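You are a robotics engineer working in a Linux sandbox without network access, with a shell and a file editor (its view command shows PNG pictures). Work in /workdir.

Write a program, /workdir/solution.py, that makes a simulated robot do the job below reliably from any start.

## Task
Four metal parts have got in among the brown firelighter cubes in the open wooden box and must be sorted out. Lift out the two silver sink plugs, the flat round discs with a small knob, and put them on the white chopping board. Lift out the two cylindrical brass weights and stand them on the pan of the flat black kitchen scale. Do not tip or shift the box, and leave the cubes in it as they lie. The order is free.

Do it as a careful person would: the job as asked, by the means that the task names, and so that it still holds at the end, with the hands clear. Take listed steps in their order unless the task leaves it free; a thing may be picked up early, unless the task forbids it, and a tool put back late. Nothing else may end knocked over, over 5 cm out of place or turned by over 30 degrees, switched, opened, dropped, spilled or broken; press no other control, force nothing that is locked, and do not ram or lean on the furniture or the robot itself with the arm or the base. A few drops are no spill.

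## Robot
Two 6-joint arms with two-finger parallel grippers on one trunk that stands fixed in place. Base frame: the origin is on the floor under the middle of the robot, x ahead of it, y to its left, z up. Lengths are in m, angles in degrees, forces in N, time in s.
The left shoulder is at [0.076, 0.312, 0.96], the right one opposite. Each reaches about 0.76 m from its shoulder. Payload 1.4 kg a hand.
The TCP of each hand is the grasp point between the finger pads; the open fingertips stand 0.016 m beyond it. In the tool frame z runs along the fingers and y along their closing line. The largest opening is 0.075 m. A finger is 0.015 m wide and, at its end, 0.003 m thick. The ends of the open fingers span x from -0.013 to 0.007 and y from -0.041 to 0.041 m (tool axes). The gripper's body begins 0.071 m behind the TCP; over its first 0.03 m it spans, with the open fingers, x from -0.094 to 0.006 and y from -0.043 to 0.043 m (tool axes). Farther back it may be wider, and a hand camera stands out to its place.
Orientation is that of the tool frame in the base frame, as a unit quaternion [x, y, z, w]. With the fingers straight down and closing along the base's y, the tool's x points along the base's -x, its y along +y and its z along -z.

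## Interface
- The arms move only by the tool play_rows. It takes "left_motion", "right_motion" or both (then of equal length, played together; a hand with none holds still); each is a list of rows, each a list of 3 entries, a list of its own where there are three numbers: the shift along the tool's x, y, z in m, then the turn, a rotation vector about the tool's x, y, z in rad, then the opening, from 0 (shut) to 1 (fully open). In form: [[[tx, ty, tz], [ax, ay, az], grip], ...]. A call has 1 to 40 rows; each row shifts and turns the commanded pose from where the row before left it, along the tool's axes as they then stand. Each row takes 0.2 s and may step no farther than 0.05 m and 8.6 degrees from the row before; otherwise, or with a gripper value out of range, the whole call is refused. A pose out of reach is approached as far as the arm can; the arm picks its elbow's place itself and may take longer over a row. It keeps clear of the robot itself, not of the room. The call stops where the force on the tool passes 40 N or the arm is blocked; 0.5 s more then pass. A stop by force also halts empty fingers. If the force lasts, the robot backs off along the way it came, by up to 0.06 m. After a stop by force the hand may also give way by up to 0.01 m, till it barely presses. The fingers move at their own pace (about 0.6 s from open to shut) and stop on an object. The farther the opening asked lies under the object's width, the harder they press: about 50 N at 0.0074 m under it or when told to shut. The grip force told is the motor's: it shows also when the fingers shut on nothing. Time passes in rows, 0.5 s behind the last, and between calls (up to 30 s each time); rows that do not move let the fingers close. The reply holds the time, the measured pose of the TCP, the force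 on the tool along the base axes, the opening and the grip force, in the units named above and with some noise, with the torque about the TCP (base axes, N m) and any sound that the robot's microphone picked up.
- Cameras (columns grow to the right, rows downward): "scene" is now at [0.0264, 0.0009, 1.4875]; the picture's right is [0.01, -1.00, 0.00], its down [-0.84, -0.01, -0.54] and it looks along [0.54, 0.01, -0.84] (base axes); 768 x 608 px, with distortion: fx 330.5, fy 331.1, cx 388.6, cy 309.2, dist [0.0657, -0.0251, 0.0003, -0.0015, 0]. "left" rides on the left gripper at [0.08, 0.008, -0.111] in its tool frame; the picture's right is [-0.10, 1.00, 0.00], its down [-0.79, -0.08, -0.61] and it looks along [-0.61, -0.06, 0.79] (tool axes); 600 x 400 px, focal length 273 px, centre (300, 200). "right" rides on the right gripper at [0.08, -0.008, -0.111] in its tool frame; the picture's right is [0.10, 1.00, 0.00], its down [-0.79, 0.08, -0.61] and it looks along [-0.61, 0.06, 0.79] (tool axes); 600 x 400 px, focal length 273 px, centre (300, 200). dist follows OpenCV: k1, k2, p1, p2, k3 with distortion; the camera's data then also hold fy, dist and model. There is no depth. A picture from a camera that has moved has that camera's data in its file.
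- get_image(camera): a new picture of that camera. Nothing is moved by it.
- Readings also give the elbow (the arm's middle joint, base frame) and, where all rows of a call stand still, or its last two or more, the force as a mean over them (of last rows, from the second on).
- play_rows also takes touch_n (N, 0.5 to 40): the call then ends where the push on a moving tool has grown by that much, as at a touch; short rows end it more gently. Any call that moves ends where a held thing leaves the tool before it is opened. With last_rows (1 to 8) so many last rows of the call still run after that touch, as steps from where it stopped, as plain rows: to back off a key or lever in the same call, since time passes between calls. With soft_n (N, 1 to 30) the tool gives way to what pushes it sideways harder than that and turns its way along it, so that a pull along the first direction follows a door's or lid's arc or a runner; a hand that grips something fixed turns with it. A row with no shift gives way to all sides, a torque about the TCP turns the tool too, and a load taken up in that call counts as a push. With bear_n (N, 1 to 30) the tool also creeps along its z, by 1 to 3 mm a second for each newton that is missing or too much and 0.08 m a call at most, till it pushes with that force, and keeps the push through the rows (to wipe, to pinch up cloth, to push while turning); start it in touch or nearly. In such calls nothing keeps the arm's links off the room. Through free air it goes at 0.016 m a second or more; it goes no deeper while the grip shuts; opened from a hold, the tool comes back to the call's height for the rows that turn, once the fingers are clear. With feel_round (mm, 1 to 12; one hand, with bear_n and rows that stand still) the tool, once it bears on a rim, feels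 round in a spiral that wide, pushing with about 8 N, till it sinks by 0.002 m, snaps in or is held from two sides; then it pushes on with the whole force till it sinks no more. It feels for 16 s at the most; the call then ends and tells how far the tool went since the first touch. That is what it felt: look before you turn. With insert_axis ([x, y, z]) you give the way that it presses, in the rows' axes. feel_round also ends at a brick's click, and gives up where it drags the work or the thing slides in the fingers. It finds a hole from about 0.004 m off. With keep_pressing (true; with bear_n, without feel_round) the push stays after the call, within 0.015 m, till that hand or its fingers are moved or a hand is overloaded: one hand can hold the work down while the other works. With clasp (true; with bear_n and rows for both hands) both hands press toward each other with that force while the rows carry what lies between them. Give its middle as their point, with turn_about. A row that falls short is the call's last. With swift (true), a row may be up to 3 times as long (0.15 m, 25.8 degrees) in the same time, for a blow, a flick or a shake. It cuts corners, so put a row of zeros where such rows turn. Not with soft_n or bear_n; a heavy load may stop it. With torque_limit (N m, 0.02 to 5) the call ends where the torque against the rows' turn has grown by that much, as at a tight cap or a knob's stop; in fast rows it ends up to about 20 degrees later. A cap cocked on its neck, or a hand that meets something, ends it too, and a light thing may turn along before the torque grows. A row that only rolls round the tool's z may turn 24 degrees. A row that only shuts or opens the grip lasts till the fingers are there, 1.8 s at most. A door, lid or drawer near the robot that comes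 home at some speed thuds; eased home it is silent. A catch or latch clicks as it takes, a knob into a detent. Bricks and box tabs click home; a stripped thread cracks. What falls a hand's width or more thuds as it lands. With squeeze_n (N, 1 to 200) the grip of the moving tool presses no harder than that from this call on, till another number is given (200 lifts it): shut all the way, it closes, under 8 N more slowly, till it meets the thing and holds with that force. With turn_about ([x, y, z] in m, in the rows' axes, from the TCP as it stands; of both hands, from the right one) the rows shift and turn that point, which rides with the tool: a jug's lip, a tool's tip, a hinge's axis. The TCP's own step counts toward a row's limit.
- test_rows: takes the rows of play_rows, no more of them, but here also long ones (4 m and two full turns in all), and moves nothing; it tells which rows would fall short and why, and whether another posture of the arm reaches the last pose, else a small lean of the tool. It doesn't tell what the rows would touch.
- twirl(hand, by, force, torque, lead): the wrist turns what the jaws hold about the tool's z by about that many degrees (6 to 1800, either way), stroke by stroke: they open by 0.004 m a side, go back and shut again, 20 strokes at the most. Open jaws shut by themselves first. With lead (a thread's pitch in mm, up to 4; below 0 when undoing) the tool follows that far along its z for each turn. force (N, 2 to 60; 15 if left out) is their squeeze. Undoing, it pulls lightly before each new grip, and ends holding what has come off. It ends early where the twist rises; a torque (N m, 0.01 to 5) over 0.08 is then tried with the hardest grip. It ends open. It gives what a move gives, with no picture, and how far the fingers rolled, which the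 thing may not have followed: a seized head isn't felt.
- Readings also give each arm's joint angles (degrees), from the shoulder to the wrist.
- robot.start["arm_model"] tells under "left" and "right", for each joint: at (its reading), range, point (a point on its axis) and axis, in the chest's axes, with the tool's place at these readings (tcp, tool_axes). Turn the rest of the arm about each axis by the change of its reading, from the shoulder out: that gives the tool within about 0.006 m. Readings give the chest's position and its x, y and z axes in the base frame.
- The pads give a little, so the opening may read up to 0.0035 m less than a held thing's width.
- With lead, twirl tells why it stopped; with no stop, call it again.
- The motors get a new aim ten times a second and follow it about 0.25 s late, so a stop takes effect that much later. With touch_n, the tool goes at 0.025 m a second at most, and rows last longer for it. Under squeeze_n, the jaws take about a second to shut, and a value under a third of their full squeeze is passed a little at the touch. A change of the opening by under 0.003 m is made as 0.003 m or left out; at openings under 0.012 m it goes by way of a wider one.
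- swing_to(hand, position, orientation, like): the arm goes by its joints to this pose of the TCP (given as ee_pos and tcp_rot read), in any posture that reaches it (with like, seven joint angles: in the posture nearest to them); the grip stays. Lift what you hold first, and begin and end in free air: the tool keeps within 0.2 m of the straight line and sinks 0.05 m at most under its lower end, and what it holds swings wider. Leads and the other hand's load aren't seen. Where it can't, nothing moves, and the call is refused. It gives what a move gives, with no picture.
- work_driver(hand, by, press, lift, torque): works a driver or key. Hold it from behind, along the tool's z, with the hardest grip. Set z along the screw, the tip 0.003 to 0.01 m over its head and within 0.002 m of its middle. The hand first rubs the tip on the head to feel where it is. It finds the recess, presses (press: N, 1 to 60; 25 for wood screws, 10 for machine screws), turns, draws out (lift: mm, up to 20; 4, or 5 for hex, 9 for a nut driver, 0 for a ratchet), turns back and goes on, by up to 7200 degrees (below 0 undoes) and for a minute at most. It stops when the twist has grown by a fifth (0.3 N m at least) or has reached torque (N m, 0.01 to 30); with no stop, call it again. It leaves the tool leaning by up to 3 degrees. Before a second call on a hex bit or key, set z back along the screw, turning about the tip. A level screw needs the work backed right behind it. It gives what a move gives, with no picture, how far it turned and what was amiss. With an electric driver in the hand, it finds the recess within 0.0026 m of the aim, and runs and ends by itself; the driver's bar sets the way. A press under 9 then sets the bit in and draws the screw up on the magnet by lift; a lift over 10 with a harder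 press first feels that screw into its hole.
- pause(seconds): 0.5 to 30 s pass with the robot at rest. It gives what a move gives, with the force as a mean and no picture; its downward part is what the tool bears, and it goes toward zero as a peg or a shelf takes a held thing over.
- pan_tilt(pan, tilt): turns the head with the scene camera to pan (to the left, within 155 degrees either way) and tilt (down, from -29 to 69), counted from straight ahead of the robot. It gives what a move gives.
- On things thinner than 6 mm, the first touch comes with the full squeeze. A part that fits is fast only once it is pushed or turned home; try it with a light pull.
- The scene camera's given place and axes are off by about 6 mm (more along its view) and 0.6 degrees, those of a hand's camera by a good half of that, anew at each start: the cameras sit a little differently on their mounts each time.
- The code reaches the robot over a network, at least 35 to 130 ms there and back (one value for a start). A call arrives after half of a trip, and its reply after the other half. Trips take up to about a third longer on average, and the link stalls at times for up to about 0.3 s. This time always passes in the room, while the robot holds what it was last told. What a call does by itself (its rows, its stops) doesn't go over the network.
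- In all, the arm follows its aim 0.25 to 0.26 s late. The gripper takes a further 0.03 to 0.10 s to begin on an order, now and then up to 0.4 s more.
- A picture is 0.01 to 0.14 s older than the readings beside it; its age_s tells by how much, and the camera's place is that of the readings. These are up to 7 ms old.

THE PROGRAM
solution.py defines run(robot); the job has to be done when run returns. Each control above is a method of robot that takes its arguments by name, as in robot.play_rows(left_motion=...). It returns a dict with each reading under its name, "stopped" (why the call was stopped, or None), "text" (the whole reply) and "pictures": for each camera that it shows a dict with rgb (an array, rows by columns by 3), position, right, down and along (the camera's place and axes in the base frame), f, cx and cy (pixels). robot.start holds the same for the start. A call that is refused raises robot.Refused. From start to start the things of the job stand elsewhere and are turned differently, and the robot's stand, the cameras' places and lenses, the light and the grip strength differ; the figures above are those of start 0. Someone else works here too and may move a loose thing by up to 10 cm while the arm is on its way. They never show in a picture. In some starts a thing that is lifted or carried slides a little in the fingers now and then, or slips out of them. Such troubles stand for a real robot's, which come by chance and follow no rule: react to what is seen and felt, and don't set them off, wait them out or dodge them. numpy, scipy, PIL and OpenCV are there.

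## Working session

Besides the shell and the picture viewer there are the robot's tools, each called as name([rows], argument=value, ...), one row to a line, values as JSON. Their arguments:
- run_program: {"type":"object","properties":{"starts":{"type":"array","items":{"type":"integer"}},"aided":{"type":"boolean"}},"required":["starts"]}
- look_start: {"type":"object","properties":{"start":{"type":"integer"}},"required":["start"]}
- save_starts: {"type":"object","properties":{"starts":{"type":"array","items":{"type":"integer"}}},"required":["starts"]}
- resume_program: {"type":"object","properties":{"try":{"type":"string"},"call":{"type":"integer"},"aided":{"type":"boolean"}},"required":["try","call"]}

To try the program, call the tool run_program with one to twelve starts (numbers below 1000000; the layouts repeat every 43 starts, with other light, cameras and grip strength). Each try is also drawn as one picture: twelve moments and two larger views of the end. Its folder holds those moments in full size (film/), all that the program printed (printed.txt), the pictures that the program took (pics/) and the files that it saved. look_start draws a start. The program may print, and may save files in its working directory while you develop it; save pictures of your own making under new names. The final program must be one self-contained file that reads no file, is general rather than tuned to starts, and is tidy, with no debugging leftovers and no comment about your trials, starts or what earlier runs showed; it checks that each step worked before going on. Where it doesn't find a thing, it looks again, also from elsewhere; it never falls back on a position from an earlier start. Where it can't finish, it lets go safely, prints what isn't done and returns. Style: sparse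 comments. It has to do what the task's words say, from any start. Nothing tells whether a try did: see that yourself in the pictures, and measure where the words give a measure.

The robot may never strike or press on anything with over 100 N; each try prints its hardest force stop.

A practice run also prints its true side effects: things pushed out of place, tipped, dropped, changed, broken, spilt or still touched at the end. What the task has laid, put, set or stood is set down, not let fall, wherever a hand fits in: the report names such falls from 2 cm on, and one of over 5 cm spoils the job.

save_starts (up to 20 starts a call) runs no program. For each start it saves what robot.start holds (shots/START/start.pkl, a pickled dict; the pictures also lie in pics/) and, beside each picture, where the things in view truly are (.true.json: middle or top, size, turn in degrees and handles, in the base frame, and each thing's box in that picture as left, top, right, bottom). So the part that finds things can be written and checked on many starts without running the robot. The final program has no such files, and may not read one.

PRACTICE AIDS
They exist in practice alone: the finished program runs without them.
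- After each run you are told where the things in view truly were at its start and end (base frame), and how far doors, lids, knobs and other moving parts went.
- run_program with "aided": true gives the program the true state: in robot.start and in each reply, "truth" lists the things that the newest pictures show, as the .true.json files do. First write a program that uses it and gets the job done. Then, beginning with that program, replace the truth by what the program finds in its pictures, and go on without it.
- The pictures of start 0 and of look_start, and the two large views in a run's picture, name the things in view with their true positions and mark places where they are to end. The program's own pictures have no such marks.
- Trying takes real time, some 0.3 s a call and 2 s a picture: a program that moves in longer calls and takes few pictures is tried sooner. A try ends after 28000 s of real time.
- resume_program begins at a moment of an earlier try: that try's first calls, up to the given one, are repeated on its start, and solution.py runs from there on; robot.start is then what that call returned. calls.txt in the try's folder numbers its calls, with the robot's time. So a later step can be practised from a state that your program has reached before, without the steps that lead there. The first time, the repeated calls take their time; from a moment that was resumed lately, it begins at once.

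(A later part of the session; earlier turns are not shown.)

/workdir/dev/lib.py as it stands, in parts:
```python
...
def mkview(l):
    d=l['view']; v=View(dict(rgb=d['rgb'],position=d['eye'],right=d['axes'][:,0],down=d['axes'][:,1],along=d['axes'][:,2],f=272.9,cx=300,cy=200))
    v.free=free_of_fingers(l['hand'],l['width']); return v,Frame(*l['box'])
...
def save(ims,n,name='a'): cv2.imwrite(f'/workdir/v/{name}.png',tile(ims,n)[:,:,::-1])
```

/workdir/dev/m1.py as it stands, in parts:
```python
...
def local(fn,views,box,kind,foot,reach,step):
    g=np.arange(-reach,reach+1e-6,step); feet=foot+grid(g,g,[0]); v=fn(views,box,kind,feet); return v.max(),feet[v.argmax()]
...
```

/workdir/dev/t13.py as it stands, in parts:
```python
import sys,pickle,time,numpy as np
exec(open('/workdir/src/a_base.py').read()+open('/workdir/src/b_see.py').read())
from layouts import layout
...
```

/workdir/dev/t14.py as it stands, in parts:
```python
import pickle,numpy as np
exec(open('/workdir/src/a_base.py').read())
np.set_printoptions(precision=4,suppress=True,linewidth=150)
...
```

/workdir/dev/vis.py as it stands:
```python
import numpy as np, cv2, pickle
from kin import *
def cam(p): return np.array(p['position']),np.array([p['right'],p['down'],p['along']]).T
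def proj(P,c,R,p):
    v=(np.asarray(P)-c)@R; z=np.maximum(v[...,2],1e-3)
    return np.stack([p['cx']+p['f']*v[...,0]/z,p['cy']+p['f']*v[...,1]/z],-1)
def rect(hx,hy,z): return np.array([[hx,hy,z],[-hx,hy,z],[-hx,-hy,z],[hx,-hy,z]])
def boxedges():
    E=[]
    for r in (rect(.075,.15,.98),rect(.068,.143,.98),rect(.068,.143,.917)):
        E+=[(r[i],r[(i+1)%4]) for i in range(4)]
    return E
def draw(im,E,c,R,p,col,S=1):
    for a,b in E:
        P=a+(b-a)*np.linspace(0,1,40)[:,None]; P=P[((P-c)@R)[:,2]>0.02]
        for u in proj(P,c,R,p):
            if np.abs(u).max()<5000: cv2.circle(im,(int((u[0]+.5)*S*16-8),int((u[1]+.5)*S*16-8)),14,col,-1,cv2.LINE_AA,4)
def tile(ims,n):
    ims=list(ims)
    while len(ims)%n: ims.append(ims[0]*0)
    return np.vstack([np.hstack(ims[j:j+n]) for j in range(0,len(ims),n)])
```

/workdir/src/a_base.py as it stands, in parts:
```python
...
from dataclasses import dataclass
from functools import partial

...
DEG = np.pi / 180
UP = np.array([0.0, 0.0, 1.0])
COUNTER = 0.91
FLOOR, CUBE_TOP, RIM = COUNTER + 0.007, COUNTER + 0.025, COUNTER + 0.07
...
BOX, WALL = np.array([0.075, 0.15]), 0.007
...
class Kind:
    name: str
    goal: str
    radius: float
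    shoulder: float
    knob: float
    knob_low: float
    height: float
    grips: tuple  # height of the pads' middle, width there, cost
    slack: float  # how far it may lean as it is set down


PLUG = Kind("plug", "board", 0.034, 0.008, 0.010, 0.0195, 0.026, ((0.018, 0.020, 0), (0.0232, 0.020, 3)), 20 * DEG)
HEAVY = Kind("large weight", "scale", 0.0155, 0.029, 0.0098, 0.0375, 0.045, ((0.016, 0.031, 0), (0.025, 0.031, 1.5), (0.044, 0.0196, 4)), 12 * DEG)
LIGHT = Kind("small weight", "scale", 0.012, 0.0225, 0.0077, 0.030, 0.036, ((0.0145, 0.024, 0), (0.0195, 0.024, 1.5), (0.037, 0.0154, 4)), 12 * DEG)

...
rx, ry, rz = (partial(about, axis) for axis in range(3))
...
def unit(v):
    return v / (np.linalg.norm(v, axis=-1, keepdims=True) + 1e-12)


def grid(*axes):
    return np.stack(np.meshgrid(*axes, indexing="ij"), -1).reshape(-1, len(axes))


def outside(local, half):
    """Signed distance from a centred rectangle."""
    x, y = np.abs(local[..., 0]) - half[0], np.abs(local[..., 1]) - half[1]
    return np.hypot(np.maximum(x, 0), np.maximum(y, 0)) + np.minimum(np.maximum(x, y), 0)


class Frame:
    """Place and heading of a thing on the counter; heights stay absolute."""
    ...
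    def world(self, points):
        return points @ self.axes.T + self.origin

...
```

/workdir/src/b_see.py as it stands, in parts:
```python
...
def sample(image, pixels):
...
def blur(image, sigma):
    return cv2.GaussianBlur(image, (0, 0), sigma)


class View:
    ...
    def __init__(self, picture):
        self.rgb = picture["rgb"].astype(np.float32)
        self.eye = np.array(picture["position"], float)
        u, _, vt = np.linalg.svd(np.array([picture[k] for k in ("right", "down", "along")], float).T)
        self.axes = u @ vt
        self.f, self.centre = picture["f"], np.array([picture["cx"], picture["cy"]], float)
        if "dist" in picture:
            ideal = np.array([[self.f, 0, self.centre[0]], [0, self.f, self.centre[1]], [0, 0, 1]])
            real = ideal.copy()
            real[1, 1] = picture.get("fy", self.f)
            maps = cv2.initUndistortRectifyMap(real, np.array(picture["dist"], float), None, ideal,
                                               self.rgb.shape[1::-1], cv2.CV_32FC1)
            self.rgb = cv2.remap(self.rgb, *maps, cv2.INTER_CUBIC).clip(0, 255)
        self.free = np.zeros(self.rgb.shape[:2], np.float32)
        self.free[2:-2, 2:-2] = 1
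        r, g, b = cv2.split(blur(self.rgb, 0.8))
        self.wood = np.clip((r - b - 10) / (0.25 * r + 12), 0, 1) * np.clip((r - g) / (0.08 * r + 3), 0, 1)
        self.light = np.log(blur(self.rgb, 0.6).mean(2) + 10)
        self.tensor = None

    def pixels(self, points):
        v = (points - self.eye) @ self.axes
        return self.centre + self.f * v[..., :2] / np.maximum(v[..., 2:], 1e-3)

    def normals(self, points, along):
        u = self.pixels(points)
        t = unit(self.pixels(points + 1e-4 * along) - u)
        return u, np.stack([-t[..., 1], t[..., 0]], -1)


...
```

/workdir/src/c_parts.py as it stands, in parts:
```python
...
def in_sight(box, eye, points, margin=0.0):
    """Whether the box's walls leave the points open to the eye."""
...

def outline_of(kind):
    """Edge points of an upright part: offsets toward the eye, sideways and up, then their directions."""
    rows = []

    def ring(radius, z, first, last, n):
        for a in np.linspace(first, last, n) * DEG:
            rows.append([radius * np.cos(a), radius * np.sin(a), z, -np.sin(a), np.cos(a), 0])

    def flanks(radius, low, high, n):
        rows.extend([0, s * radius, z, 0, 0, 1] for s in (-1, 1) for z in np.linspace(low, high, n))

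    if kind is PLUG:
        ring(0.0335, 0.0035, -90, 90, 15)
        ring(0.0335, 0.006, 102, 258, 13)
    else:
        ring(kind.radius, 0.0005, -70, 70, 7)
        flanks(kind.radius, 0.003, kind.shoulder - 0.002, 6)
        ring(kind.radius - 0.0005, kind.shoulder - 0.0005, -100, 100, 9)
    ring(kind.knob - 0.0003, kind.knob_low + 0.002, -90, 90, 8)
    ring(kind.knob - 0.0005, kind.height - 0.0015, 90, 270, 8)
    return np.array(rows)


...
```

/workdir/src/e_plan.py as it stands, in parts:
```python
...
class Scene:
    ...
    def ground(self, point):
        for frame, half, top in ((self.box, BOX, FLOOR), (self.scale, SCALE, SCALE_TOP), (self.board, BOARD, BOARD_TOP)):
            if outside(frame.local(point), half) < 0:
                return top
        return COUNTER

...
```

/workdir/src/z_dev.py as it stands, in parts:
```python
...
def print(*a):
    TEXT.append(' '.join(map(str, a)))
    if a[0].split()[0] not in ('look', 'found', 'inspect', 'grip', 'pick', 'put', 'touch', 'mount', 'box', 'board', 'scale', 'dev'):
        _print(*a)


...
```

```bash
cd /workdir; cat dev/lib.py dev/m1.py dev/exp3.py dev/t20.py dev/t21.py dev/t26.py; ls runs | tail -40; ls runs/021_start13
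```

```text
import pickle,sys,glob,time,numpy as np
sys.path.insert(0,'/workdir/dev')
from vis import tile
np.set_printoptions(precision=3,suppress=True,linewidth=160)
LOG=[]
exec(''.join(open(f).read() for f in sorted(glob.glob('/workdir/src/[a-f]_*.py')) if 'job0' not in f))
def mkview(l):
    d=l['view']; v=View(dict(rgb=d['rgb'],position=d['eye'],right=d['axes'][:,0],down=d['axes'][:,1],along=d['axes'][:,2],f=272.9,cx=300,cy=200))
    v.free=free_of_fingers(l['hand'],l['width']); return v,Frame(*l['box'])
def dots(im,u,col):
    for p in u.reshape(-1,2):
        if np.abs(p).max()<3000: cv2.circle(im,(int(p[0]*16),int(p[1]*16)),10,col,-1,cv2.LINE_AA,4)
def save(ims,n,name='a'): cv2.imwrite(f'/workdir/v/{name}.png',tile(ims,n)[:,:,::-1])
from lib import *
from functools import lru_cache
import re
P=dict(soft=0.04,stem=1,crease=1,far=1,blur=0.9,prior=0.3,off=14)
def profile(kind):
    if kind is PLUG: return [(0.0335,0.0030,0.006,24),(0.005,0.008,0.0195,0),(0.0096,0.0215,0.0245,14)]
    return [(kind.radius-0.0002,0.0005,kind.shoulder-0.0005,16),(0.36*kind.radius,kind.shoulder,kind.knob_low,0),(kind.knob-0.0004,kind.knob_low+0.002,kind.height-0.0015,14)]
@lru_cache
def outline2(kind,key=None):
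    rows=[];tags=[]
    pr=profile(kind)
    for i,(r,lo,hi,n) in enumerate(pr):
        for z,s in ((lo,-1),(hi,1)):
            for a in (np.arange(n)+0.5)*2*np.pi/max(n,1):
                rows.append([r*np.cos(a),r*np.sin(a),z,-np.sin(a),np.cos(a),0]); tags.append((i,s,np.cos(a)>0))
        m=int((hi-lo)/0.004) if (i!=1 or P['stem']) else 0
        for z in lo+(hi-lo)*(np.arange(m)+0.5)/max(m,1):
            for s in (-1,1): rows.append([0,s*r,z,0,0,1]); tags.append((i,0,0))
    rows=np.array(rows); tags=np.array(tags)
    e=np.arange(-90,91,5)*DEG
    ray=np.c_[np.cos(e),0*e,np.sin(e)]
    pts=rows[None,:,None,:3]+ray[:,None,None]*np.arange(0.001,0.08,0.001)[:,None]
    rr=np.hypot(pts[...,0],pts[...,1]); z=pts[...,2]
    hid=np.any([(rr<r-0.0002)&(z>lo+0.0002)&(z<hi-0.0002) for r,lo,hi,_ in pr],(0,3))
    vis=(~hid).astype(float)
    crease=(tags[:,1]*np.sign(e)[:,None]>0)&(tags[:,2]>0)
    thin=(tags[:,0]==2)|(kind is PLUG)
    vis[crease&thin]*=P['crease']*0
    if kind is not PLUG: vis[(tags[:,0]==0)&(tags[:,1]==1)&(tags[:,2]==0)&(e[:,None]>0)]*=P['far']
    return rows,vis/vis.sum(1,keepdims=True)
def tensor2(view):
    key=(P['blur'],P['off'])
    if getattr(view,'key',None)!=key:
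        colour=np.log(blur(view.rgb,P['blur'])+P['off'])
        gx,gy=(cv2.Sobel(colour,-1,*d)/8 for d in ((1,0),(0,1)))
        view.t2=blur(np.dstack([(gx*gx).sum(2),(gx*gy).sum(2),(gy*gy).sum(2)]),0.7); view.key=key
    return view.t2
def evidence2(view,box,kind,feet,ups):
    shape,vis=outline2(kind,tuple(P.values()))
    ray=unit(view.eye-feet); sin=(ray*ups).sum(1)
    toward=unit(ray-sin[:,None]*ups)
    axes=np.stack([toward,np.cross(ups,toward),ups],1)
    points=feet[:,None]+shape[:,:3]@axes
    u,n=view.normals(points,shape[:,3:]@axes)
    xx,xy,yy=np.moveaxis(sample(tensor2(view),u),-1,0)
    across=np.maximum(xx*n[...,0]**2+2*xy*n[...,0]*n[...,1]+yy*n[...,1]**2,0)
    across,along=np.sqrt(across),np.sqrt(np.maximum(xx+yy-across,0))
    weight=sample(view.free,u)*in_sight(box,view.eye,points,0.002)*vis[np.round(np.arcsin(sin.clip(-1,1))/(5*DEG)).astype(int)+18]
    weight*=np.minimum(1,0.2/np.linalg.norm(view.eye-feet,axis=1))[:,None]
    return (weight*(across-along)/(across+along+P['soft'])).sum(1),weight.sum(1)
def match2(views,box,kind,feet,ups=UP):
    ups=np.broadcast_to(ups,feet.shape)
    t,w=np.sum([evidence2(v,box,kind,feet,ups) for v in views],0)
    return t/(w+P['prior'])
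def data():
    """(views, box, present {kind name: feet}, vacated)"""
    out=[]
    for d in sorted(glob.glob('/workdir/runs/018_*'))+['/workdir/runs/015_start31']:
        if d.endswith('start1'): continue
        L=pickle.load(open(d+'/log.pkl','rb'))['looks']
        H=[(i,l) for i,l in enumerate(L) if l['hand']!='scene' and 'held' not in l and 'near' not in l]
        S=[(i,l) for i,l in enumerate(L) if l['hand']=='scene' and l['parts'][0][1] is not None]
        box=Frame(*H[0][1]['box']); kinds=[PLUG,PLUG,HEAVY,LIGHT]
        if not S: continue
        first=[f for _,f in S[0][1]['parts']]
        out.append(('survey',d[-12:],[mkview(l)[0] for _,l in H[:6]],box,list(zip(kinds,first)),[]))
        for i,l in H[6:]:
            if l['width']<0.07: continue
            prev=[s for j,s in S if j<i]; now=[f for _,f in prev[-1]['parts']] if prev else first
            pres=[(k,f) for k,f in zip(kinds,now) if outside(box.local(f),BOX)<0]
            vac=[(k,f) for k,f in zip(kinds,first) if all(np.linalg.norm(f-g)>0.02 for _,g in pres)]
            nxt=[s for j,s in S if j>i][1:2]
            if not nxt: continue
            tgt=[(k,f) for (k,f),(_,g) in zip(zip(kinds,now),nxt[0]['parts']) if np.linalg.norm(f-g)>0.02]
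            out.append(('inspect',d[-12:],[mkview(l)[0]],box,tgt,vac))
    return out
def local(fn,views,box,kind,foot,reach,step):
    g=np.arange(-reach,reach+1e-6,step); feet=foot+grid(g,g,[0]); v=fn(views,box,kind,feet); return v.max(),feet[v.argmax()]
def evaluate(D,fn,name):
    T={};F={};ST={};SF={}
    for tag,run,views,box,pres,vac in D:
        if tag=='inspect':
            for k,f in pres: T.setdefault(k.name,[]).append(local(fn,views,box,k,f,0.004,0.001)[0])
            for k0,f in vac:
                for k in ([PLUG] if k0 is PLUG else [HEAVY,LIGHT]): F.setdefault(k.name,[]).append(local(fn,views,box,k,f,0.012,0.0015)[0])
        else:
            xs,ys=(np.arange(-h,h,0.003) for h in BOX-WALL-0.012); feet=box.world(grid(xs,ys,[FLOOR]))
            for k in (PLUG,HEAVY,LIGHT):
                v=fn(views,box,k,feet)
                for k2,f in pres:
                    if k2 is k: ST.setdefault(k.name,[]).append(local(fn,views,box,k,f,0.003,0.001)[0])
                    v[np.linalg.norm(feet-f,axis=1)<(k.radius+k2.radius-0.004 if k2 is not k else 0.015)]=0
                SF.setdefault(k.name,[]).append(v.max())
    s=name
    for k in T: s+=f' | {k[:5]} T {np.min(T[k]):.2f}/{np.mean(T[k]):.2f} F {np.mean(F[k]):.2f}/{np.max(F[k]):.2f} ST {np.min(ST[k]):.2f}/{np.mean(ST[k]):.2f} SF {np.mean(SF[k]):.2f}/{np.max(SF[k]):.2f}'
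    print(s,flush=True)
if __name__=='__main__':
    D=data(); print(len(D)); t=time.time()
    evaluate(D,match,'old     '); print(time.time()-t)
    base=dict(P)
    for ch in ({},{'stem':0},{'far':0},{'soft':0.02},{'soft':0.01},{'blur':0.6,'soft':0.03},{'blur':1.3,'soft':0.02}):
        P.update(base); P.update(ch); evaluate(D,match2,str(ch).ljust(8))


def _run(robot):
    job=Job(robot); scene=job.scene
    for arm in job.arms: arm.unfold()
    job.find_things(); job.find_parts(); job.head_view()
    rng=np.random.default_rng(int(abs(scene.box.origin[1])*1e6))
    for k in (rng.permutation(4)):
        part=scene.parts[k]
        try:
            cost,way,spot=scene.plan(job.arms,part)
            if way is None: continue
            arm=way.arm; picked=job.pick(part,way)
            spots=scene.goal_spots(part.kind) if spot is None else (spot[None],0.0)
            put=min(scene.ways(arm,part,picked.grip,*spots,picked.tilt),key=lambda w:w.cost+lean_cost(part.kind,picked.tilt,w))
            f=rng.uniform(0.05,0.9); q=arm.q+(arm.joints_for(put.poses[-1])-arm.q)*f
            arm.travel(arm.pose_at(q),0.03)
        except Trouble as t:
            print('trouble',t); f=-1
        where=arm.pose[0]; arm.held,arm.load=None,np.zeros((0,3))
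        arm.set_width(0.04); part.foot=None
        arm.step_to((arm.pose[0]+0.03*UP,arm.pose[1] @ ry(-0.2)),0.02) if arm.pose[0][2]>1.0 else [arm.step_to(p) for p in way.poses if p[0][2]>arm.pose[0][2]]
        arm.park(); job.head_view()
        truth=robot.get_image(camera='scene').get('truth')
        LOG.append(dict(LOG[-1],hand='drop',kind=part.kind.name,truth=truth,f=f,where=where))
        points=job.floor_points(0.04)
        for arm in job.arms:
            job.survey(arm,np.vstack([points,points+0.025*UP]),3,5*k); arm.park()
from lib import *
from layouts import layout
class Fake:
    start={h+k:v for h in SIDE for k,v in (('_tcp_rot',[0,1,0,0]),('_ee_pos',[.3,.3*SIDE[h],1.03]),('_width',.075))}
def scene(i):
    d,t=layout(i); a=d['pan'][1]*DEG; o=d['pan'][0]-rz(a)[:2,:2]@[-.19,.018]; s=Scene()
    s.box=Frame(o,a); s.scale=Frame(s.box.world(np.array([-.19,0,0])),a); s.board=Frame(d['board_top'][0],(d['board_top'][1]-3)*DEG)
    for p,xy in zip(s.parts,((.02,-.098),(-.02,.098),(0,.03),(0,-.03))): p.foot=s.box.world(np.r_[xy,FLOOR])
    return s
arms=[Arm(Fake,h) for h in SIDE]
if __name__=='__main__':
  for i in map(int,sys.argv[1:]):
    s=scene(i); t0=time.time(); line=f'{i:2d}'
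    for p,n in zip(s.parts,('p1','p2','H','L')):
        line+=f' |{n}'
        for a in arms:
            g=p.kind.grips[0]
            picks=s.ways(a,p,g,p.foot[None],np.zeros(1)); puts=s.ways(a,p,g,*s.goal_spots(p.kind))
            c,pi,pu=best_pair(p.kind,picks,puts)
            if np.isfinite(c): line+=f' {a.hand[0]}{c:.1f}({pi.tilt/DEG:.0f}/{pu.tilt/DEG:.0f} {pi.gap*1000:.0f}/{pu.gap*1000:.0f})'
            else: line+=f' {a.hand[0]}-{"P" if picks else ""}{"U" if puts else ""}'
    print(line,round(time.time()-t0,1),flush=True)
from t20 import *
for i in map(int,sys.argv[1:]):
    s=scene(i); t0=time.time(); line=f'{i:2d}'
    for k,n in zip((1,0,2,3),('p2','p1','H','L')):
        p=s.parts[k]; line+=f' |{n}'
        for leg in range(2):
            c,pi,spot=s.plan(arms,p)
            if pi is None: line+=' ---'; break
            spots=s.goal_spots(p.kind) if spot is None else (spot[None],0)
            pu=min(s.ways(pi.arm,p,pi.grip,*spots,pi.tilt),key=lambda w:w.cost+lean_cost(p.kind,pi.tilt,w))
            line+=f' {pi.arm.hand[0]}{"K" if pi.grip[2] else ""}{c:.1f}({pi.tilt/DEG:.0f}/{pu.tilt/DEG:.0f} {pi.gap*1000:.0f}/{pu.gap*1000:.0f})'
            if p.foot[2]==FLOOR: s.vacated.append((p.foot,p.kind))
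            p.foot=pu.foot
            if spot is None: break
            line+=str((s.box.local(spot)[:2]*100).round().astype(int))
    print(line,round(time.time()-t0,1),flush=True)
from lib import *
ims=[]
for r in sys.argv[1:]:
    L=pickle.load(open(f'/workdir/runs/{r}/log.pkl','rb'))['looks']
    S=[l for l in L if l['hand']=='scene'][1:]
    for a,b in zip(S,S[1:]):
        A,B=(np.log(blur(l['view']['rgb'].astype(np.float32),1.0)+20) for l in (a,b))
        d=np.abs(A-B).max(2)
        ims.append(np.vstack([b['view']['rgb'][220:440,170:570],np.dstack([np.clip(d*400,0,255).astype(np.uint8)]*3)[220:440,170:570]]))
save(ims,4,'a')
009_start0
009_start22
009_start6
010_start22
011_start0
011_start25
011_start9
012_start0
013_start0
014_start0
014_start12
014_start18
014_start30
015_start31
016_start31
017_start31
018_start0
018_start1
018_start10
018_start11
018_start2
018_start3
018_start4
018_start5
018_start6
018_start7
018_start8
018_start9
019_start10
020_start10
020_start4
020_start8
021_start13
021_start14
021_start15
021_start16
021_start17
021_start20
021_start21
021_start23
calls.txt
film
film.png
log.pkl
log.txt
pics
printed.txt
solution.py
```

```bash
cd /workdir; cat runs/018_start8/log.txt | cut -c1-150 | tail -30; cat runs/018_start8/printed.txt; ls runs/018_start8; tail -5 runs/018_start8/calls.txt | cut -c1-200; cat start0/pics/000_scene.true.json 2>/dev/null | head -50
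```

```text
put left 42 23.6 10 [0.648 0.159 0.928]
touch [2.2 0.1 1.2] 10.8
look left 1 0.95 165 1.1 [ 0.  -0.1  0.3] [-0.2  0.3  0.5]
inspect large weight [0.5 1.5 0. ] 0.2
pick left 44 12.4 11
look left 1 0.92 89 0.4 [ 0.1 -0.1 -0. ] [0.3 0.3 0.1]
grip [-0.1 -0.3  0.5] 0.0297 [ 0.7 -0.8 -2. ]
put left 46 17.1 10 [0.648 0.099 0.928]
touch [ 1.9 -0.7 -0.8] 8.9
mount right [ 3.4  1.4 -1.8] 0.84
look right 1 0.97 194 1.2 [0.3 0.1 0. ] [-0.8  2.   0.4]
inspect plug [0.  0.5 0. ] 0.36
pick right 44 11.8 11
look right 1 0.96 71 0.5 [ 0.  0. -0.] [-0.3 -0.1 -0.7]
grip [ 0.1  0.3 -0.3] 0.0192 [-1.2 -0.7  1.9]
put right 44 39.9 10 [ 0.612 -0.293  0.919]
touch [ 3.4 -0.3 -5.1] 21.4
look left 1 0.96 170 1.1 [0.1 0.  0.1] [ 0.3  0.6 -1.8]
inspect plug [-1.  -0.5  0. ] 0.33
pick left 28 11.0 11
look left 1 0.89 99 1.0 [-0.1  0.   0.1] [ 0.5 -1.1 -0.2]
grip [-0.4  0.5  0.1] 0.0195 [0.2 0.1 0.5]
^
  File "solution.py", line 623, in steer
    self.run_rows(rows)
    ~~~~~~~~~~~~~^^^^^^
  File "solution.py", line 600, in run_rows
    raise Trouble(f"the {self.hand} arm stopped: {reply['stopped']}")
<run_path>.Trouble: the left arm stopped: stopped in row 2 (left hand): the held thing left the tool; the commanded pose is now the measured one

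^
  File "solution.py", line 623, in steer
    self.run_rows(rows)
    ~~~~~~~~~~~~~^^^^^^
  File "solution.py", line 600, in run_rows
    raise Trouble(f"the {self.hand} arm stopped: {reply['stopped']}")
<run_path>.Trouble: the left arm stopped: stopped in row 2 (left hand): the held thing left the tool; the commanded pose is now the measured one

calls.txt
film
film.png
log.pkl
log.txt
pics
printed.txt
solution.py
245 276.3 s play_rows
246 277.2 s play_rows
247 278.2 s play_rows
248 279.1 s play_rows
249 280.8 s play_rows
```

```bash
cd /workdir/dev; cat > t27.py <<'E'
from lib import *
for d in sorted(glob.glob('/workdir/runs/021_*')):
    L=pickle.load(open(d+'/log.pkl','rb'))['looks']
    for l in L:
        if l['hand']=='drop':
            box=Frame(*l['box'])
            print(d[-7:],l['kind'],round(l['f'],2),box.local(l['where']).round(3))
    print(l.keys())
l=[l for l in L if l['hand']=='drop'][-1]
print(l['truth'])
E
python t27.py | cut -c1-2500
```

```text
start13 large weight 0.69 [ 0.105 -0.007  1.042]
start13 plug 0.87 [ 0.005 -0.263  1.058]
start13 small weight 0.43 [0.075 0.01  1.053]
start13 plug 0.58 [ 0.028 -0.243  1.057]
dict_keys(['hand', 'q', 'view', 'box', 'share', 'width'])
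start14 large weight 0.12 [ 0.013 -0.024  1.043]
start14 plug 0.55 [ 0.116 -0.221  1.038]
start14 plug 0.78 [ 0.207 -0.242  1.024]
start14 small weight 0.18 [0.027 0.024 1.049]
dict_keys(['hand', 'q', 'view', 'box', 'share', 'width'])
start15 plug 0.53 [ 0.103 -0.258  1.03 ]
start15 plug 0.65 [ 0.014 -0.024  1.05 ]
start15 large weight 0.67 [ 0.1   -0.01   1.039]
start15 small weight 0.74 [0.113 0.013 1.045]
dict_keys(['hand', 'q', 'view', 'box', 'share', 'width'])
start16 plug 0.61 [ 0.034 -0.147  1.066]
start16 large weight 0.3 [ 0.046 -0.025  1.045]
start16 small weight 0.44 [0.071 0.015 1.054]
start16 plug 0.24 [ 0.02  -0.151  1.056]
dict_keys(['hand', 'q', 'view', 'box', 'share', 'width'])
start17 large weight 0.13 [ 0.015 -0.029  1.041]
start17 plug 0.13 [-0.013  0.066  1.047]
start17 small weight 0.44 [0.071 0.014 1.05 ]
start17 plug 0.25 [ 0.075 -0.158  1.038]
dict_keys(['hand', 'q', 'view', 'box', 'share', 'width'])
start20 large weight 0.12 [ 0.013 -0.03   1.044]
start20 small weight 0.55 [0.093 0.007 1.056]
start20 plug 0.57 [ 0.073 -0.106  1.062]
start20 plug 0.87 [ 0.083 -0.286  1.06 ]
dict_keys(['hand', 'q', 'view', 'box', 'share', 'width'])
start21 plug 0.26 [ 0.025 -0.128  1.057]
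start21 small weight 0.74 [0.118 0.012 1.046]
start21 large weight 0.57 [ 0.086 -0.015  1.039]
dict_keys(['hand', 'q', 'view', 'box', 'share', 'width'])
start23 plug 0.8 [ 0.072 -0.217  1.055]
start23 large weight 0.64 [ 0.1   -0.013  1.044]
start23 small weight 0.09 [0.012 0.026 1.048]
start23 plug 0.8 [ 0.077 -0.166  1.06 ]
dict_keys(['hand', 'q', 'view', 'box', 'share', 'width'])
[{'name': 'plug', 'centre': [0.707, 0.04, 0.93], 'size': [0.068, 0.068, 0.027], 'yaw': -168.0, 'tilt': 12, 'foot_top_z': [0.908, 0.951], 'handles': [[0.707, 0.042, 0.939]]}, {'name': 'chopping board', 'top': [0.725, -0.101, 0.919], 'size': [0.2, 0.3], 'yaw': 90.0}, {'name': 'plug', 'centre': [0.619, -0.007, 0.932], 'size': [0.068, 0.068, 0.027], 'yaw': 85.0, 'tilt': 0, 'foot_top_z': [0.919, 0.946], 'handles': [[0.619, -0.007, 0.941]]}, {'name': 'kitchen scale pan', 'top': [0.73, 0.196, 0.928], 'size': [0.146, 0.14], 'yaw': -180.0}, {'name': 'hundred gram weight', 'centre': [0.545, 0.173, 0.929], 'size': [0.024, 0.024, 0.036], 'yaw': 61.0, 'tilt': 90, 'foot_top_z': [0.912, 0.946]}, {'name': 'firelighter cube', 'centre': [0.585, 0.314, 0.926], 'size': [0.03, 0.026, 0.018], 'yaw': 90.0, 'tilt': 0, 'foot_top_z': [0.917, 0.935]}, {'name': 'firelighter cube', 'centre': [0.494, 0.184, 0.926], 'size': [0.03, 0.026, 0.018], 'yaw': 90.0, 'tilt': 0, 'foot_top_z': [0.917, 0.935]}, {'name': 'kindling box', 'centre': [0.539, 0.214, 0.945], 'size': [0.15, 0.3, 0.07], 'yaw': 180.0, 'tilt': 0, 'foot_top_z': [0.91, 0.98]}, {'name': 'firelighter cube', 'centre': [0.594, 0.244, 0.926], 'size': [0.03, 0.026, 0.018], 'yaw': 90.0, 'tilt': 0, 'foot_top_z': [0.917, 0.935]}]
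```

View /workdir/runs/018_start8/film.png

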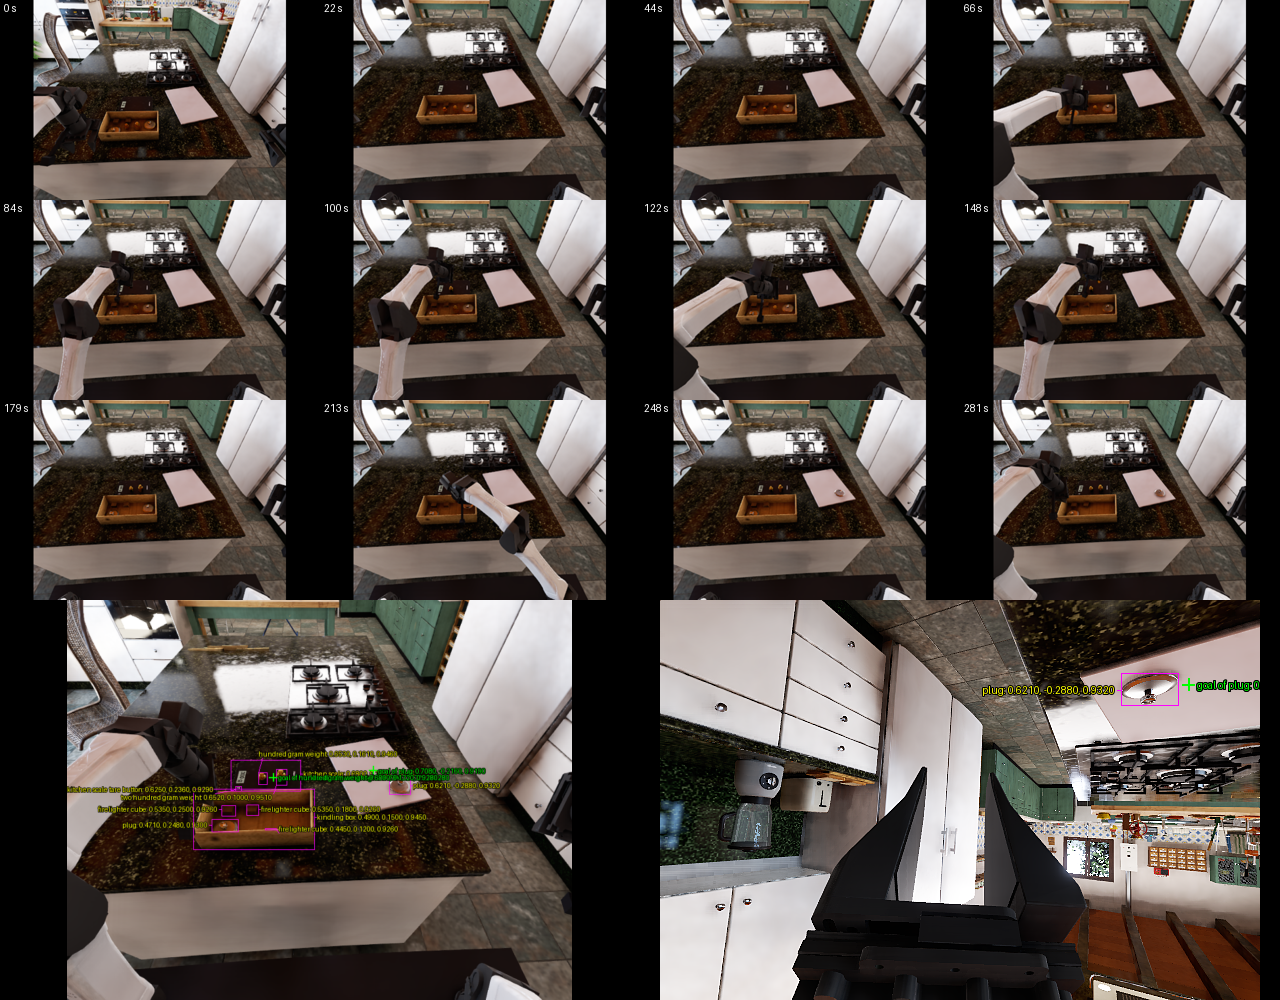

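```bash
cd /workdir/dev; cat > t27.py <<'E'
from lib import *
for d in sorted(glob.glob('/workdir/runs/021_*')):
    L=pickle.load(open(d+'/log.pkl','rb'))['looks']
    for i,l in enumerate(L):
        if l['hand']=='drop':
            box=Frame(*l['box'])
            s=f"{d[-2:]} {i} {l['kind'][:5]}: "
            for t in l['truth']:
                if 'plug' in t['name'] or 'weight' in t['name']:
                    c=box.local(np.array(t['centre']))
                    if t['tilt']>2 or True: s+=f"{t['name'][:3]}({c[0]*1000:.0f},{c[1]*1000:.0f},{c[2]*1000-910:.0f})t{t['tilt']} "
            print(s)
E
python t27.py; grep -c . ../runs/021_start*/calls.txt
```

```text
13 12 large: plu(-15,102,20)t0 plu(26,-93,20)t0 two(181,-204,15)t90 hun(6,34,25)t0 
13 23 plug: plu(32,-279,25)t123 plu(26,-93,20)t0 two(181,-204,15)t90 hun(6,34,25)t0 
13 34 small: plu(32,-279,25)t123 plu(25,-93,20)t0 two(181,-204,15)t90 hun(98,-17,12)t90 
13 45 plug: plu(1,-361,26)t138 plu(48,-270,22)t0 two(181,-204,15)t90 
14 12 large: plu(-16,101,20)t0 plu(27,-94,20)t0 two(18,-22,30)t0 hun(5,33,25)t0 
14 23 plug: plu(-16,101,20)t0 plu(128,-209,22)t0 two(19,-22,30)t0 hun(5,33,25)t0 
14 34 plug: plu(219,-231,22)t0 plu(128,-209,22)t0 two(19,-22,30)t0 hun(5,33,25)t0 
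14 45 small: plu(219,-231,22)t0 plu(128,-209,22)t0 two(18,-23,30)t0 hun(34,57,19)t90 
15 12 plug: plu(-10,98,20)t0 plu(136,-261,22)t0 two(11,-30,30)t0 hun(11,30,25)t0 
15 23 plug: plu(64,-28,40)t98 plu(136,-261,22)t0 two(11,-30,30)t0 hun(11,30,25)t0 
15 34 large: plu(63,-37,39)t97 plu(136,-261,22)t0 two(100,-69,15)t90 hun(10,30,25)t0 
15 45 small: plu(63,-37,39)t97 plu(136,-261,22)t0 hun(221,-192,12)t90 
16 12 plug: plu(133,-207,13)t0 plu(20,-105,20)t0 two(1,-36,30)t0 hun(1,24,25)t0 
16 23 large: plu(133,-207,13)t0 plu(20,-105,20)t0 two(51,-37,30)t0 hun(1,24,25)t0 
16 34 small: plu(133,-207,13)t0 plu(20,-105,20)t0 two(51,-37,30)t0 hun(231,-61,30)t90 
16 45 plug: plu(133,-207,13)t0 plu(12,-246,17)t139 two(51,-37,30)t0 hun(231,-61,30)t90 
17 12 large: plu(-22,107,20)t0 plu(18,-89,20)t0 two(11,-23,30)t0 hun(-2,39,25)t0 
17 23 plug: plu(-5,82,31)t20 plu(18,-89,20)t0 two(11,-23,30)t0 hun(-1,38,25)t0 
17 34 small: plu(-6,88,20)t0 plu(18,-89,20)t0 two(11,-23,30)t0 hun(44,-18,19)t90 
17 45 plug: plu(-6,88,20)t0 plu(182,-217,22)t0 two(11,-23,30)t0 hun(44,-18,19)t90 
20 12 large: plu(-22,93,20)t0 plu(19,-105,20)t0 two(46,-63,22)t90 hun(-1,25,25)t0 
20 23 small: plu(-22,93,20)t0 plu(18,-105,20)t0 two(45,-64,22)t90 hun(89,-2,18)t0 
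20 34 plug: plu(191,-183,17)t139 plu(18,-106,20)t0 two(45,-64,22)t90 
20 45 plug: plu(191,-183,17)t139 plu(96,-297,22)t0 two(45,-64,22)t90 hun(89,-2,18)t0 
21 12 plug: plu(-10,95,20)t0 plu(39,-74,24)t139 two(10,-33,30)t0 hun(10,27,25)t0 
21 23 small: plu(-10,95,20)t0 plu(39,-74,24)t139 two(10,-33,30)t0 hun(190,16,30)t90 
21 34 large: plu(-16,95,20)t0 plu(26,-81,24)t138 two(94,-23,29)t43 hun(190,16,30)t90 
23 12 plug: plu(-14,102,20)t0 plu(85,-217,22)t0 two(5,-26,30)t0 hun(6,34,25)t0 
23 23 large: plu(-14,102,20)t0 plu(85,-217,22)t0 two(95,-36,36)t20 hun(6,34,25)t0 
23 34 small: plu(-14,102,20)t0 plu(85,-217,22)t0 hun(10,-38,19)t90 
23 45 plug: plu(171,-171,20)t12 plu(83,-217,22)t0 hun(10,-37,19)t90 
../runs/021_start13/calls.txt:249
../runs/021_start14/calls.txt:249
../runs/021_start15/calls.txt:249
../runs/021_start16/calls.txt:244
../runs/021_start17/calls.txt:254
../runs/021_start20/calls.txt:240
../runs/021_start21/calls.txt:213
../runs/021_start23/calls.txt:240
```

```bash
cd /workdir; cp -r src src_v1; python - <<'E'
import re
p='/workdir/src/c_parts.py'; s=open(p).read()
a=s.index('def outline_of(kind):')
s=s[:a]+'''def axes_along(axis, toward):
    """Right-handed axes whose z is the axis and whose x leans the given way."""
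    x = unit(toward - axis * (toward * axis).sum(-1, keepdims=True))
    return np.stack([x, np.cross(axis, x), np.broadcast_to(axis, x.shape)], -1)


def depth_of(kind, axis):
    """How far a part reaches below the middle of its foot."""
    sin = np.sqrt(np.maximum(1 - axis[..., 2] ** 2, 0))
    return np.max([r * sin - z * axis[..., 2] for r, *ends in kind.profile for z in ends], 0)


@lru_cache
def outline_of(kind):
    """A part's edge points and their directions, x toward the eye, and which show from each elevation."""
    rows = []
    for i, (radius, low, high) in enumerate(kind.profile):
        count = 0 if i == 1 else 10 + int(420 * radius)
        for a in (np.arange(count) + 0.5) * 2 * np.pi / max(count, 1):
            for z, s in ((low, -1), (high, 1)):
                faint = s * (np.cos(a) > 0 and high - low < 0.01)
                rows.append([radius * np.cos(a), radius * np.sin(a), z, -np.sin(a), np.cos(a), 0, faint])
        for z in np.arange(low + 0.002, high - 0.001, 0.004):
            rows += [[0, s * radius, z, 0, 0, 1, 0] for s in (-1, 1)]
    rows, rays = np.array(rows), ry(np.arange(90, -91, -5) * DEG)[:, :, 0]
    points = rows[:, None, :3] + rays[:, None, None] * np.arange(0.001, 0.08, 0.001)[:, None]
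    r, z = np.hypot(points[..., 0], points[..., 1]), points[..., 2]
    hidden = np.any([(r < radius - 2e-4) & (z > low + 2e-4) & (z < high - 2e-4) for radius, low, high in kind.profile], (0, 3))
    shows = ~hidden & (rows[:, 6] * rays[:, 2:] <= 0)
    return rows[:, :3], rows[:, 3:6], shows / shows.sum(1, keepdims=True)


def edge_tensor(view, sigma):
    if sigma not in view.tensors:
        colour = np.log(blur(view.rgb, 0.6) + 14)
        gx, gy = (cv2.Sobel(colour, -1, *d) / 8 for d in ((1, 0), (0, 1)))
        xx, xy, yy = (gx * gx).sum(2), (gx * gy).sum(2), (gy * gy).sum(2)
        view.tensors[sigma] = blur(np.dstack([xx, xy, yy]), sigma)
    return view.tensors[sigma]


def evidence(view, box, kind, feet, axis, sigma):
    """Summed edge agreement for a part in each pose, and the weight of what shows."""
    offsets, directions, shows = outline_of(kind)
    ray = unit(view.eye - feet)
    axes = np.swapaxes(axes_along(axis, ray), 1, 2)
    points = feet[:, None] + offsets @ axes
    u, n = view.normals(points, directions @ axes)
    xx, xy, yy = np.moveaxis(sample(edge_tensor(view, sigma), u), -1, 0)
    across = np.maximum(xx * n[..., 0] ** 2 + 2 * xy * n[..., 0] * n[..., 1] + yy * n[..., 1] ** 2, 0)
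    across, along = np.sqrt(across), np.sqrt(np.maximum(xx + yy - across, 0))
    elevation = np.arcsin((ray * axis).sum(1).clip(-1, 1))
    weight = shows[np.round(elevation / (5 * DEG)).astype(int) + 18] * sample(view.free, u)
    weight *= in_sight(box, view.eye, points, 0.002) * np.minimum(1, 0.2 / np.linalg.norm(view.eye - feet, axis=1))[:, None]
    return (weight * (across - along) / (across + along + 0.03)).sum(1), weight.sum(1)


def match(views, box, kind, feet, axis=UP, sigma=0.7):
    values = []
    for rows in np.array_split(np.c_[feet, np.broadcast_to(axis, feet.shape)], len(feet) // 500 + 1):
        total, weight = sum((np.array(evidence(view, box, kind, rows[:, :3], rows[:, 3:], sigma)) for view in views),
                            np.zeros((2, len(rows))))
        values.append(total / (weight + 0.3))
    return np.concatenate(values)


'''
open(p,'w').write(s)
p='/workdir/src/b_see.py'; s=open(p).read()
s=s.replace("self.tensor = None","self.tensors = {}")
open(p,'w').write(s)
p='/workdir/src/a_base.py'; s=open(p).read()
s=s.replace("from functools import partial","from functools import lru_cache, partial")
s=s.replace('''    slack: float  # how far it may lean as it is set down
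''','''    slack: float  # how far it may lean as it is set down
    profile: tuple  # radius, bottom and top of body, stem and knob
''')
s=s.replace("20 * DEG)\nHEAVY","20 * DEG,\n            ((0.0335, 0.003, 0.006), (0.005, 0.008, 0.0195), (0.0096, 0.0215, 0.0245)))\nHEAVY")
s=s.replace("(0.044, 0.0196, 4)), 12 * DEG)","(0.044, 0.0196, 4)), 12 * DEG,\n             ((0.0153, 0.0005, 0.0285), (0.0056, 0.029, 0.0375), (0.0094, 0.0395, 0.0435)))")
s=s.replace("(0.037, 0.0154, 4)), 12 * DEG)","(0.037, 0.0154, 4)), 12 * DEG,\n             ((0.0118, 0.0005, 0.022), (0.0043, 0.0225, 0.030), (0.0073, 0.032, 0.0345)))")
open(p,'w').write(s)
E
cd dev; cat > m2.py <<'E'
from lib import *
def truthset():
    out=[]
    for d in sorted(glob.glob('/workdir/runs/021_*')):
        L=pickle.load(open(d+'/log.pkl','rb'))['looks']
        for i,l in enumerate(L):
            if l['hand']=='drop':
                V=[]
                for m in L[i+1:]:
                    if m['hand'] in ('scene','drop') or len(V)==6: break
                    V.append(m)
                out.append((d[-2:],i,l,V))
    return out
def find_pose(views,box,kind,places,ground,N=60000,S=2.5):
    rng=np.random.default_rng(0)
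    tilt=np.where(rng.random(N)<0.5,rng.choice([0,139,139] if kind is PLUG else [0,90,90,90],N)*DEG,np.arccos(rng.uniform(-1,1,N)))
    axis=(rz(rng.uniform(0,2*np.pi,N))@ry(tilt))[:,:,2]
    poses=np.c_[places[rng.integers(len(places),size=N),:2]+rng.normal(0,0.002,(N,2)),rng.exponential(0.004,N),axis]
    for keep,sigma,spread in ((1500,S,1),(600,S,1),(300,1.6,0.7),(150,1.6,0.5),(80,0.7,0.4),(40,0.7,0.3),(20,0.7,0.2),(10,0.7,0.1)):
        axis=poses[:,3:]=unit(poses[:,3:]); poses[:,2]=poses[:,2].clip(-0.002,0.03)
        feet=poses[:,:3]-axis*[1,1,0]*kind.height/2
        feet[:,2]+=ground(poses[:,:3])+depth_of(kind,axis)
        value=match(views,box,kind,feet,axis,sigma)
        best=np.argsort(-value)[:keep]
        result=feet[best[0]],axis[best[0]],value[best[0]],poses[best[0],2]
        poses=np.vstack([poses[best],np.tile(poses[best],(6,1))+rng.normal(0,spread,(6*keep,6))*[0.003,0.003,0.003,0.15,0.15,0.15]])
    return result
if __name__=='__main__':
    K={'plug':PLUG,'two hundred gram weight':HEAVY,'hundred gram weight':LIGHT}
    ims=[]
    for run,i,l,V in truthset():
        if (run,i) not in [('14',45),('15',23),('16',23),('17',23),('17',34),('20',12),('21',12),('23',34),('20',23),('13',34),('21',34),('23',23)]: continue
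        box=Frame(*l['box']); views=[mkview(m)[0] for m in V]; kind={k.name:k for k in K.values()}[l['kind']]
        T=[(K[t['name']],np.array(t['centre']),t['tilt']) for t in l['truth'] if t['name'] in K]
        init={PLUG:[(.02,-.098),(-.02,.098)],HEAVY:[(0,-.03),(0,.03)],LIGHT:[(0,.03),(0,-.03)]}
        xs,ys=np.arange(-0.06,0.125,0.002),np.arange(-0.135,0.135,0.002); places=box.world(grid(xs,ys,[0]))
        same=[t for t in T if t[0] is kind and outside(box.local(t[1]),BOX+0.05)<0]
        tgt=max(same,key=lambda t:t[2])
        for t in T:
            if t is not tgt: places=places[np.linalg.norm((places-t[1])[:,:2],axis=1)>t[0].radius+0.008]
        g=lambda p:np.where(outside(box.local(p),BOX)<0,FLOOR,COUNTER)
        t0=time.time(); foot,axis,val,lift=find_pose(views,box,kind,places,g); t0=time.time()-t0
        err=foot+axis*kind.height/2-tgt[1]
        rest=places[np.linalg.norm((places-tgt[1])[:,:2],axis=1)>kind.radius+0.02]
        f2,a2,v2,l2=find_pose(views,box,kind,rest,g)
        print(run,i,kind.name,len(views),'val %.2f'%val,'err',(err*1000).round(),'tilt %.0f/%d lift %.0f'%(np.arccos(axis[2])/DEG,tgt[2],lift*1000),'| false %.2f'%v2,(box.local(f2)*1000).round(),'%.0f'%(np.arccos(a2[2])/DEG),'t %.0f'%t0,flush=True)
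E
python m2.py
```

```text
13 34 small weight 6 val 0.32 err [ 2. 24. 26.] tilt 35/90 lift 17 | false 0.31 [-46. -93. 935.] 111 t 8
14 45 small weight 6 val 0.39 err [ 84. -17.   4.] tilt 128/90 lift 7 | false 0.40 [ 98.  39. 948.] 129 t 8
15 23 plug 6 val 0.51 err [-11.   1.  -0.] tilt 97/98 lift 1 | false 0.37 [126.  -5. 952.] 144 t 8
16 23 large weight 6 val 0.39 err [61. 56. -1.] tilt 121/0 lift 10 | false 0.41 [ 96.  29. 950.] 123 t 9
17 23 plug 6 val 0.36 err [  2. -11.  -0.] tilt 17/20 lift 4 | false 0.31 [112. -33. 961.] 145 t 9
17 34 small weight 6 val 0.33 err [ 73. -96.  -2.] tilt 112/90 lift 4 | false 0.32 [  94. -102.  934.] 89 t 8
20 12 large weight 6 val 0.37 err [ 72. 151.   6.] tilt 123/90 lift 8 | false 0.37 [103.  92. 945.] 122 t 9
20 23 small weight 6 val 0.34 err [17. 20. 15.] tilt 35/0 lift 12 | false 0.35 [-46. -95. 934.] 111 t 8
21 12 plug 6 val 0.37 err [-10.   4.   1.] tilt 141/139 lift 3 | false 0.36 [107.  15. 962.] 143 t 9
21 34 large weight 6 val 0.28 err [ -0. 119.  -5.] tilt 44/43 lift -2 | false 0.32 [ 97. 108. 950.] 123 t 9
23 23 large weight 6 val 0.32 err [ 14. -78. -16.] tilt 132/20 lift -1 | false 0.32 [  94. -122.  946.] 130 t 9
23 34 small weight 6 val 0.36 err [-76.  -6.  -1.] tilt 101/90 lift -1 | false 0.35 [-66. -55. 927.] 89 t 8
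```

```bash
cd /workdir/dev; cat > m3.py <<'E'
from m2 import *
K={'plug':PLUG,'two hundred gram weight':HEAVY,'hundred gram weight':LIGHT}
ims=[]
for run,i,l,V in truthset():
    if (run,i) not in [('14',45),('17',34),('20',12),('23',34),('20',23),('13',34)]: continue
    box=Frame(*l['box']); views=[mkview(m)[0] for m in V]; kind={k.name:k for k in K.values()}[l['kind']]
    c=[np.array(t['centre']) for t in l['truth'] if K.get(t['name']) is kind][0]
    for v in views:
        u=v.pixels(c); im=cv2.getRectSubPix(v.rgb.astype(np.uint8),(100,80),tuple(map(float,u)))
        ims.append(cv2.resize(im,None,fx=2,fy=2,interpolation=cv2.INTER_CUBIC))
save(ims,6)
E
python m3.py
```

```text
(no output)
```

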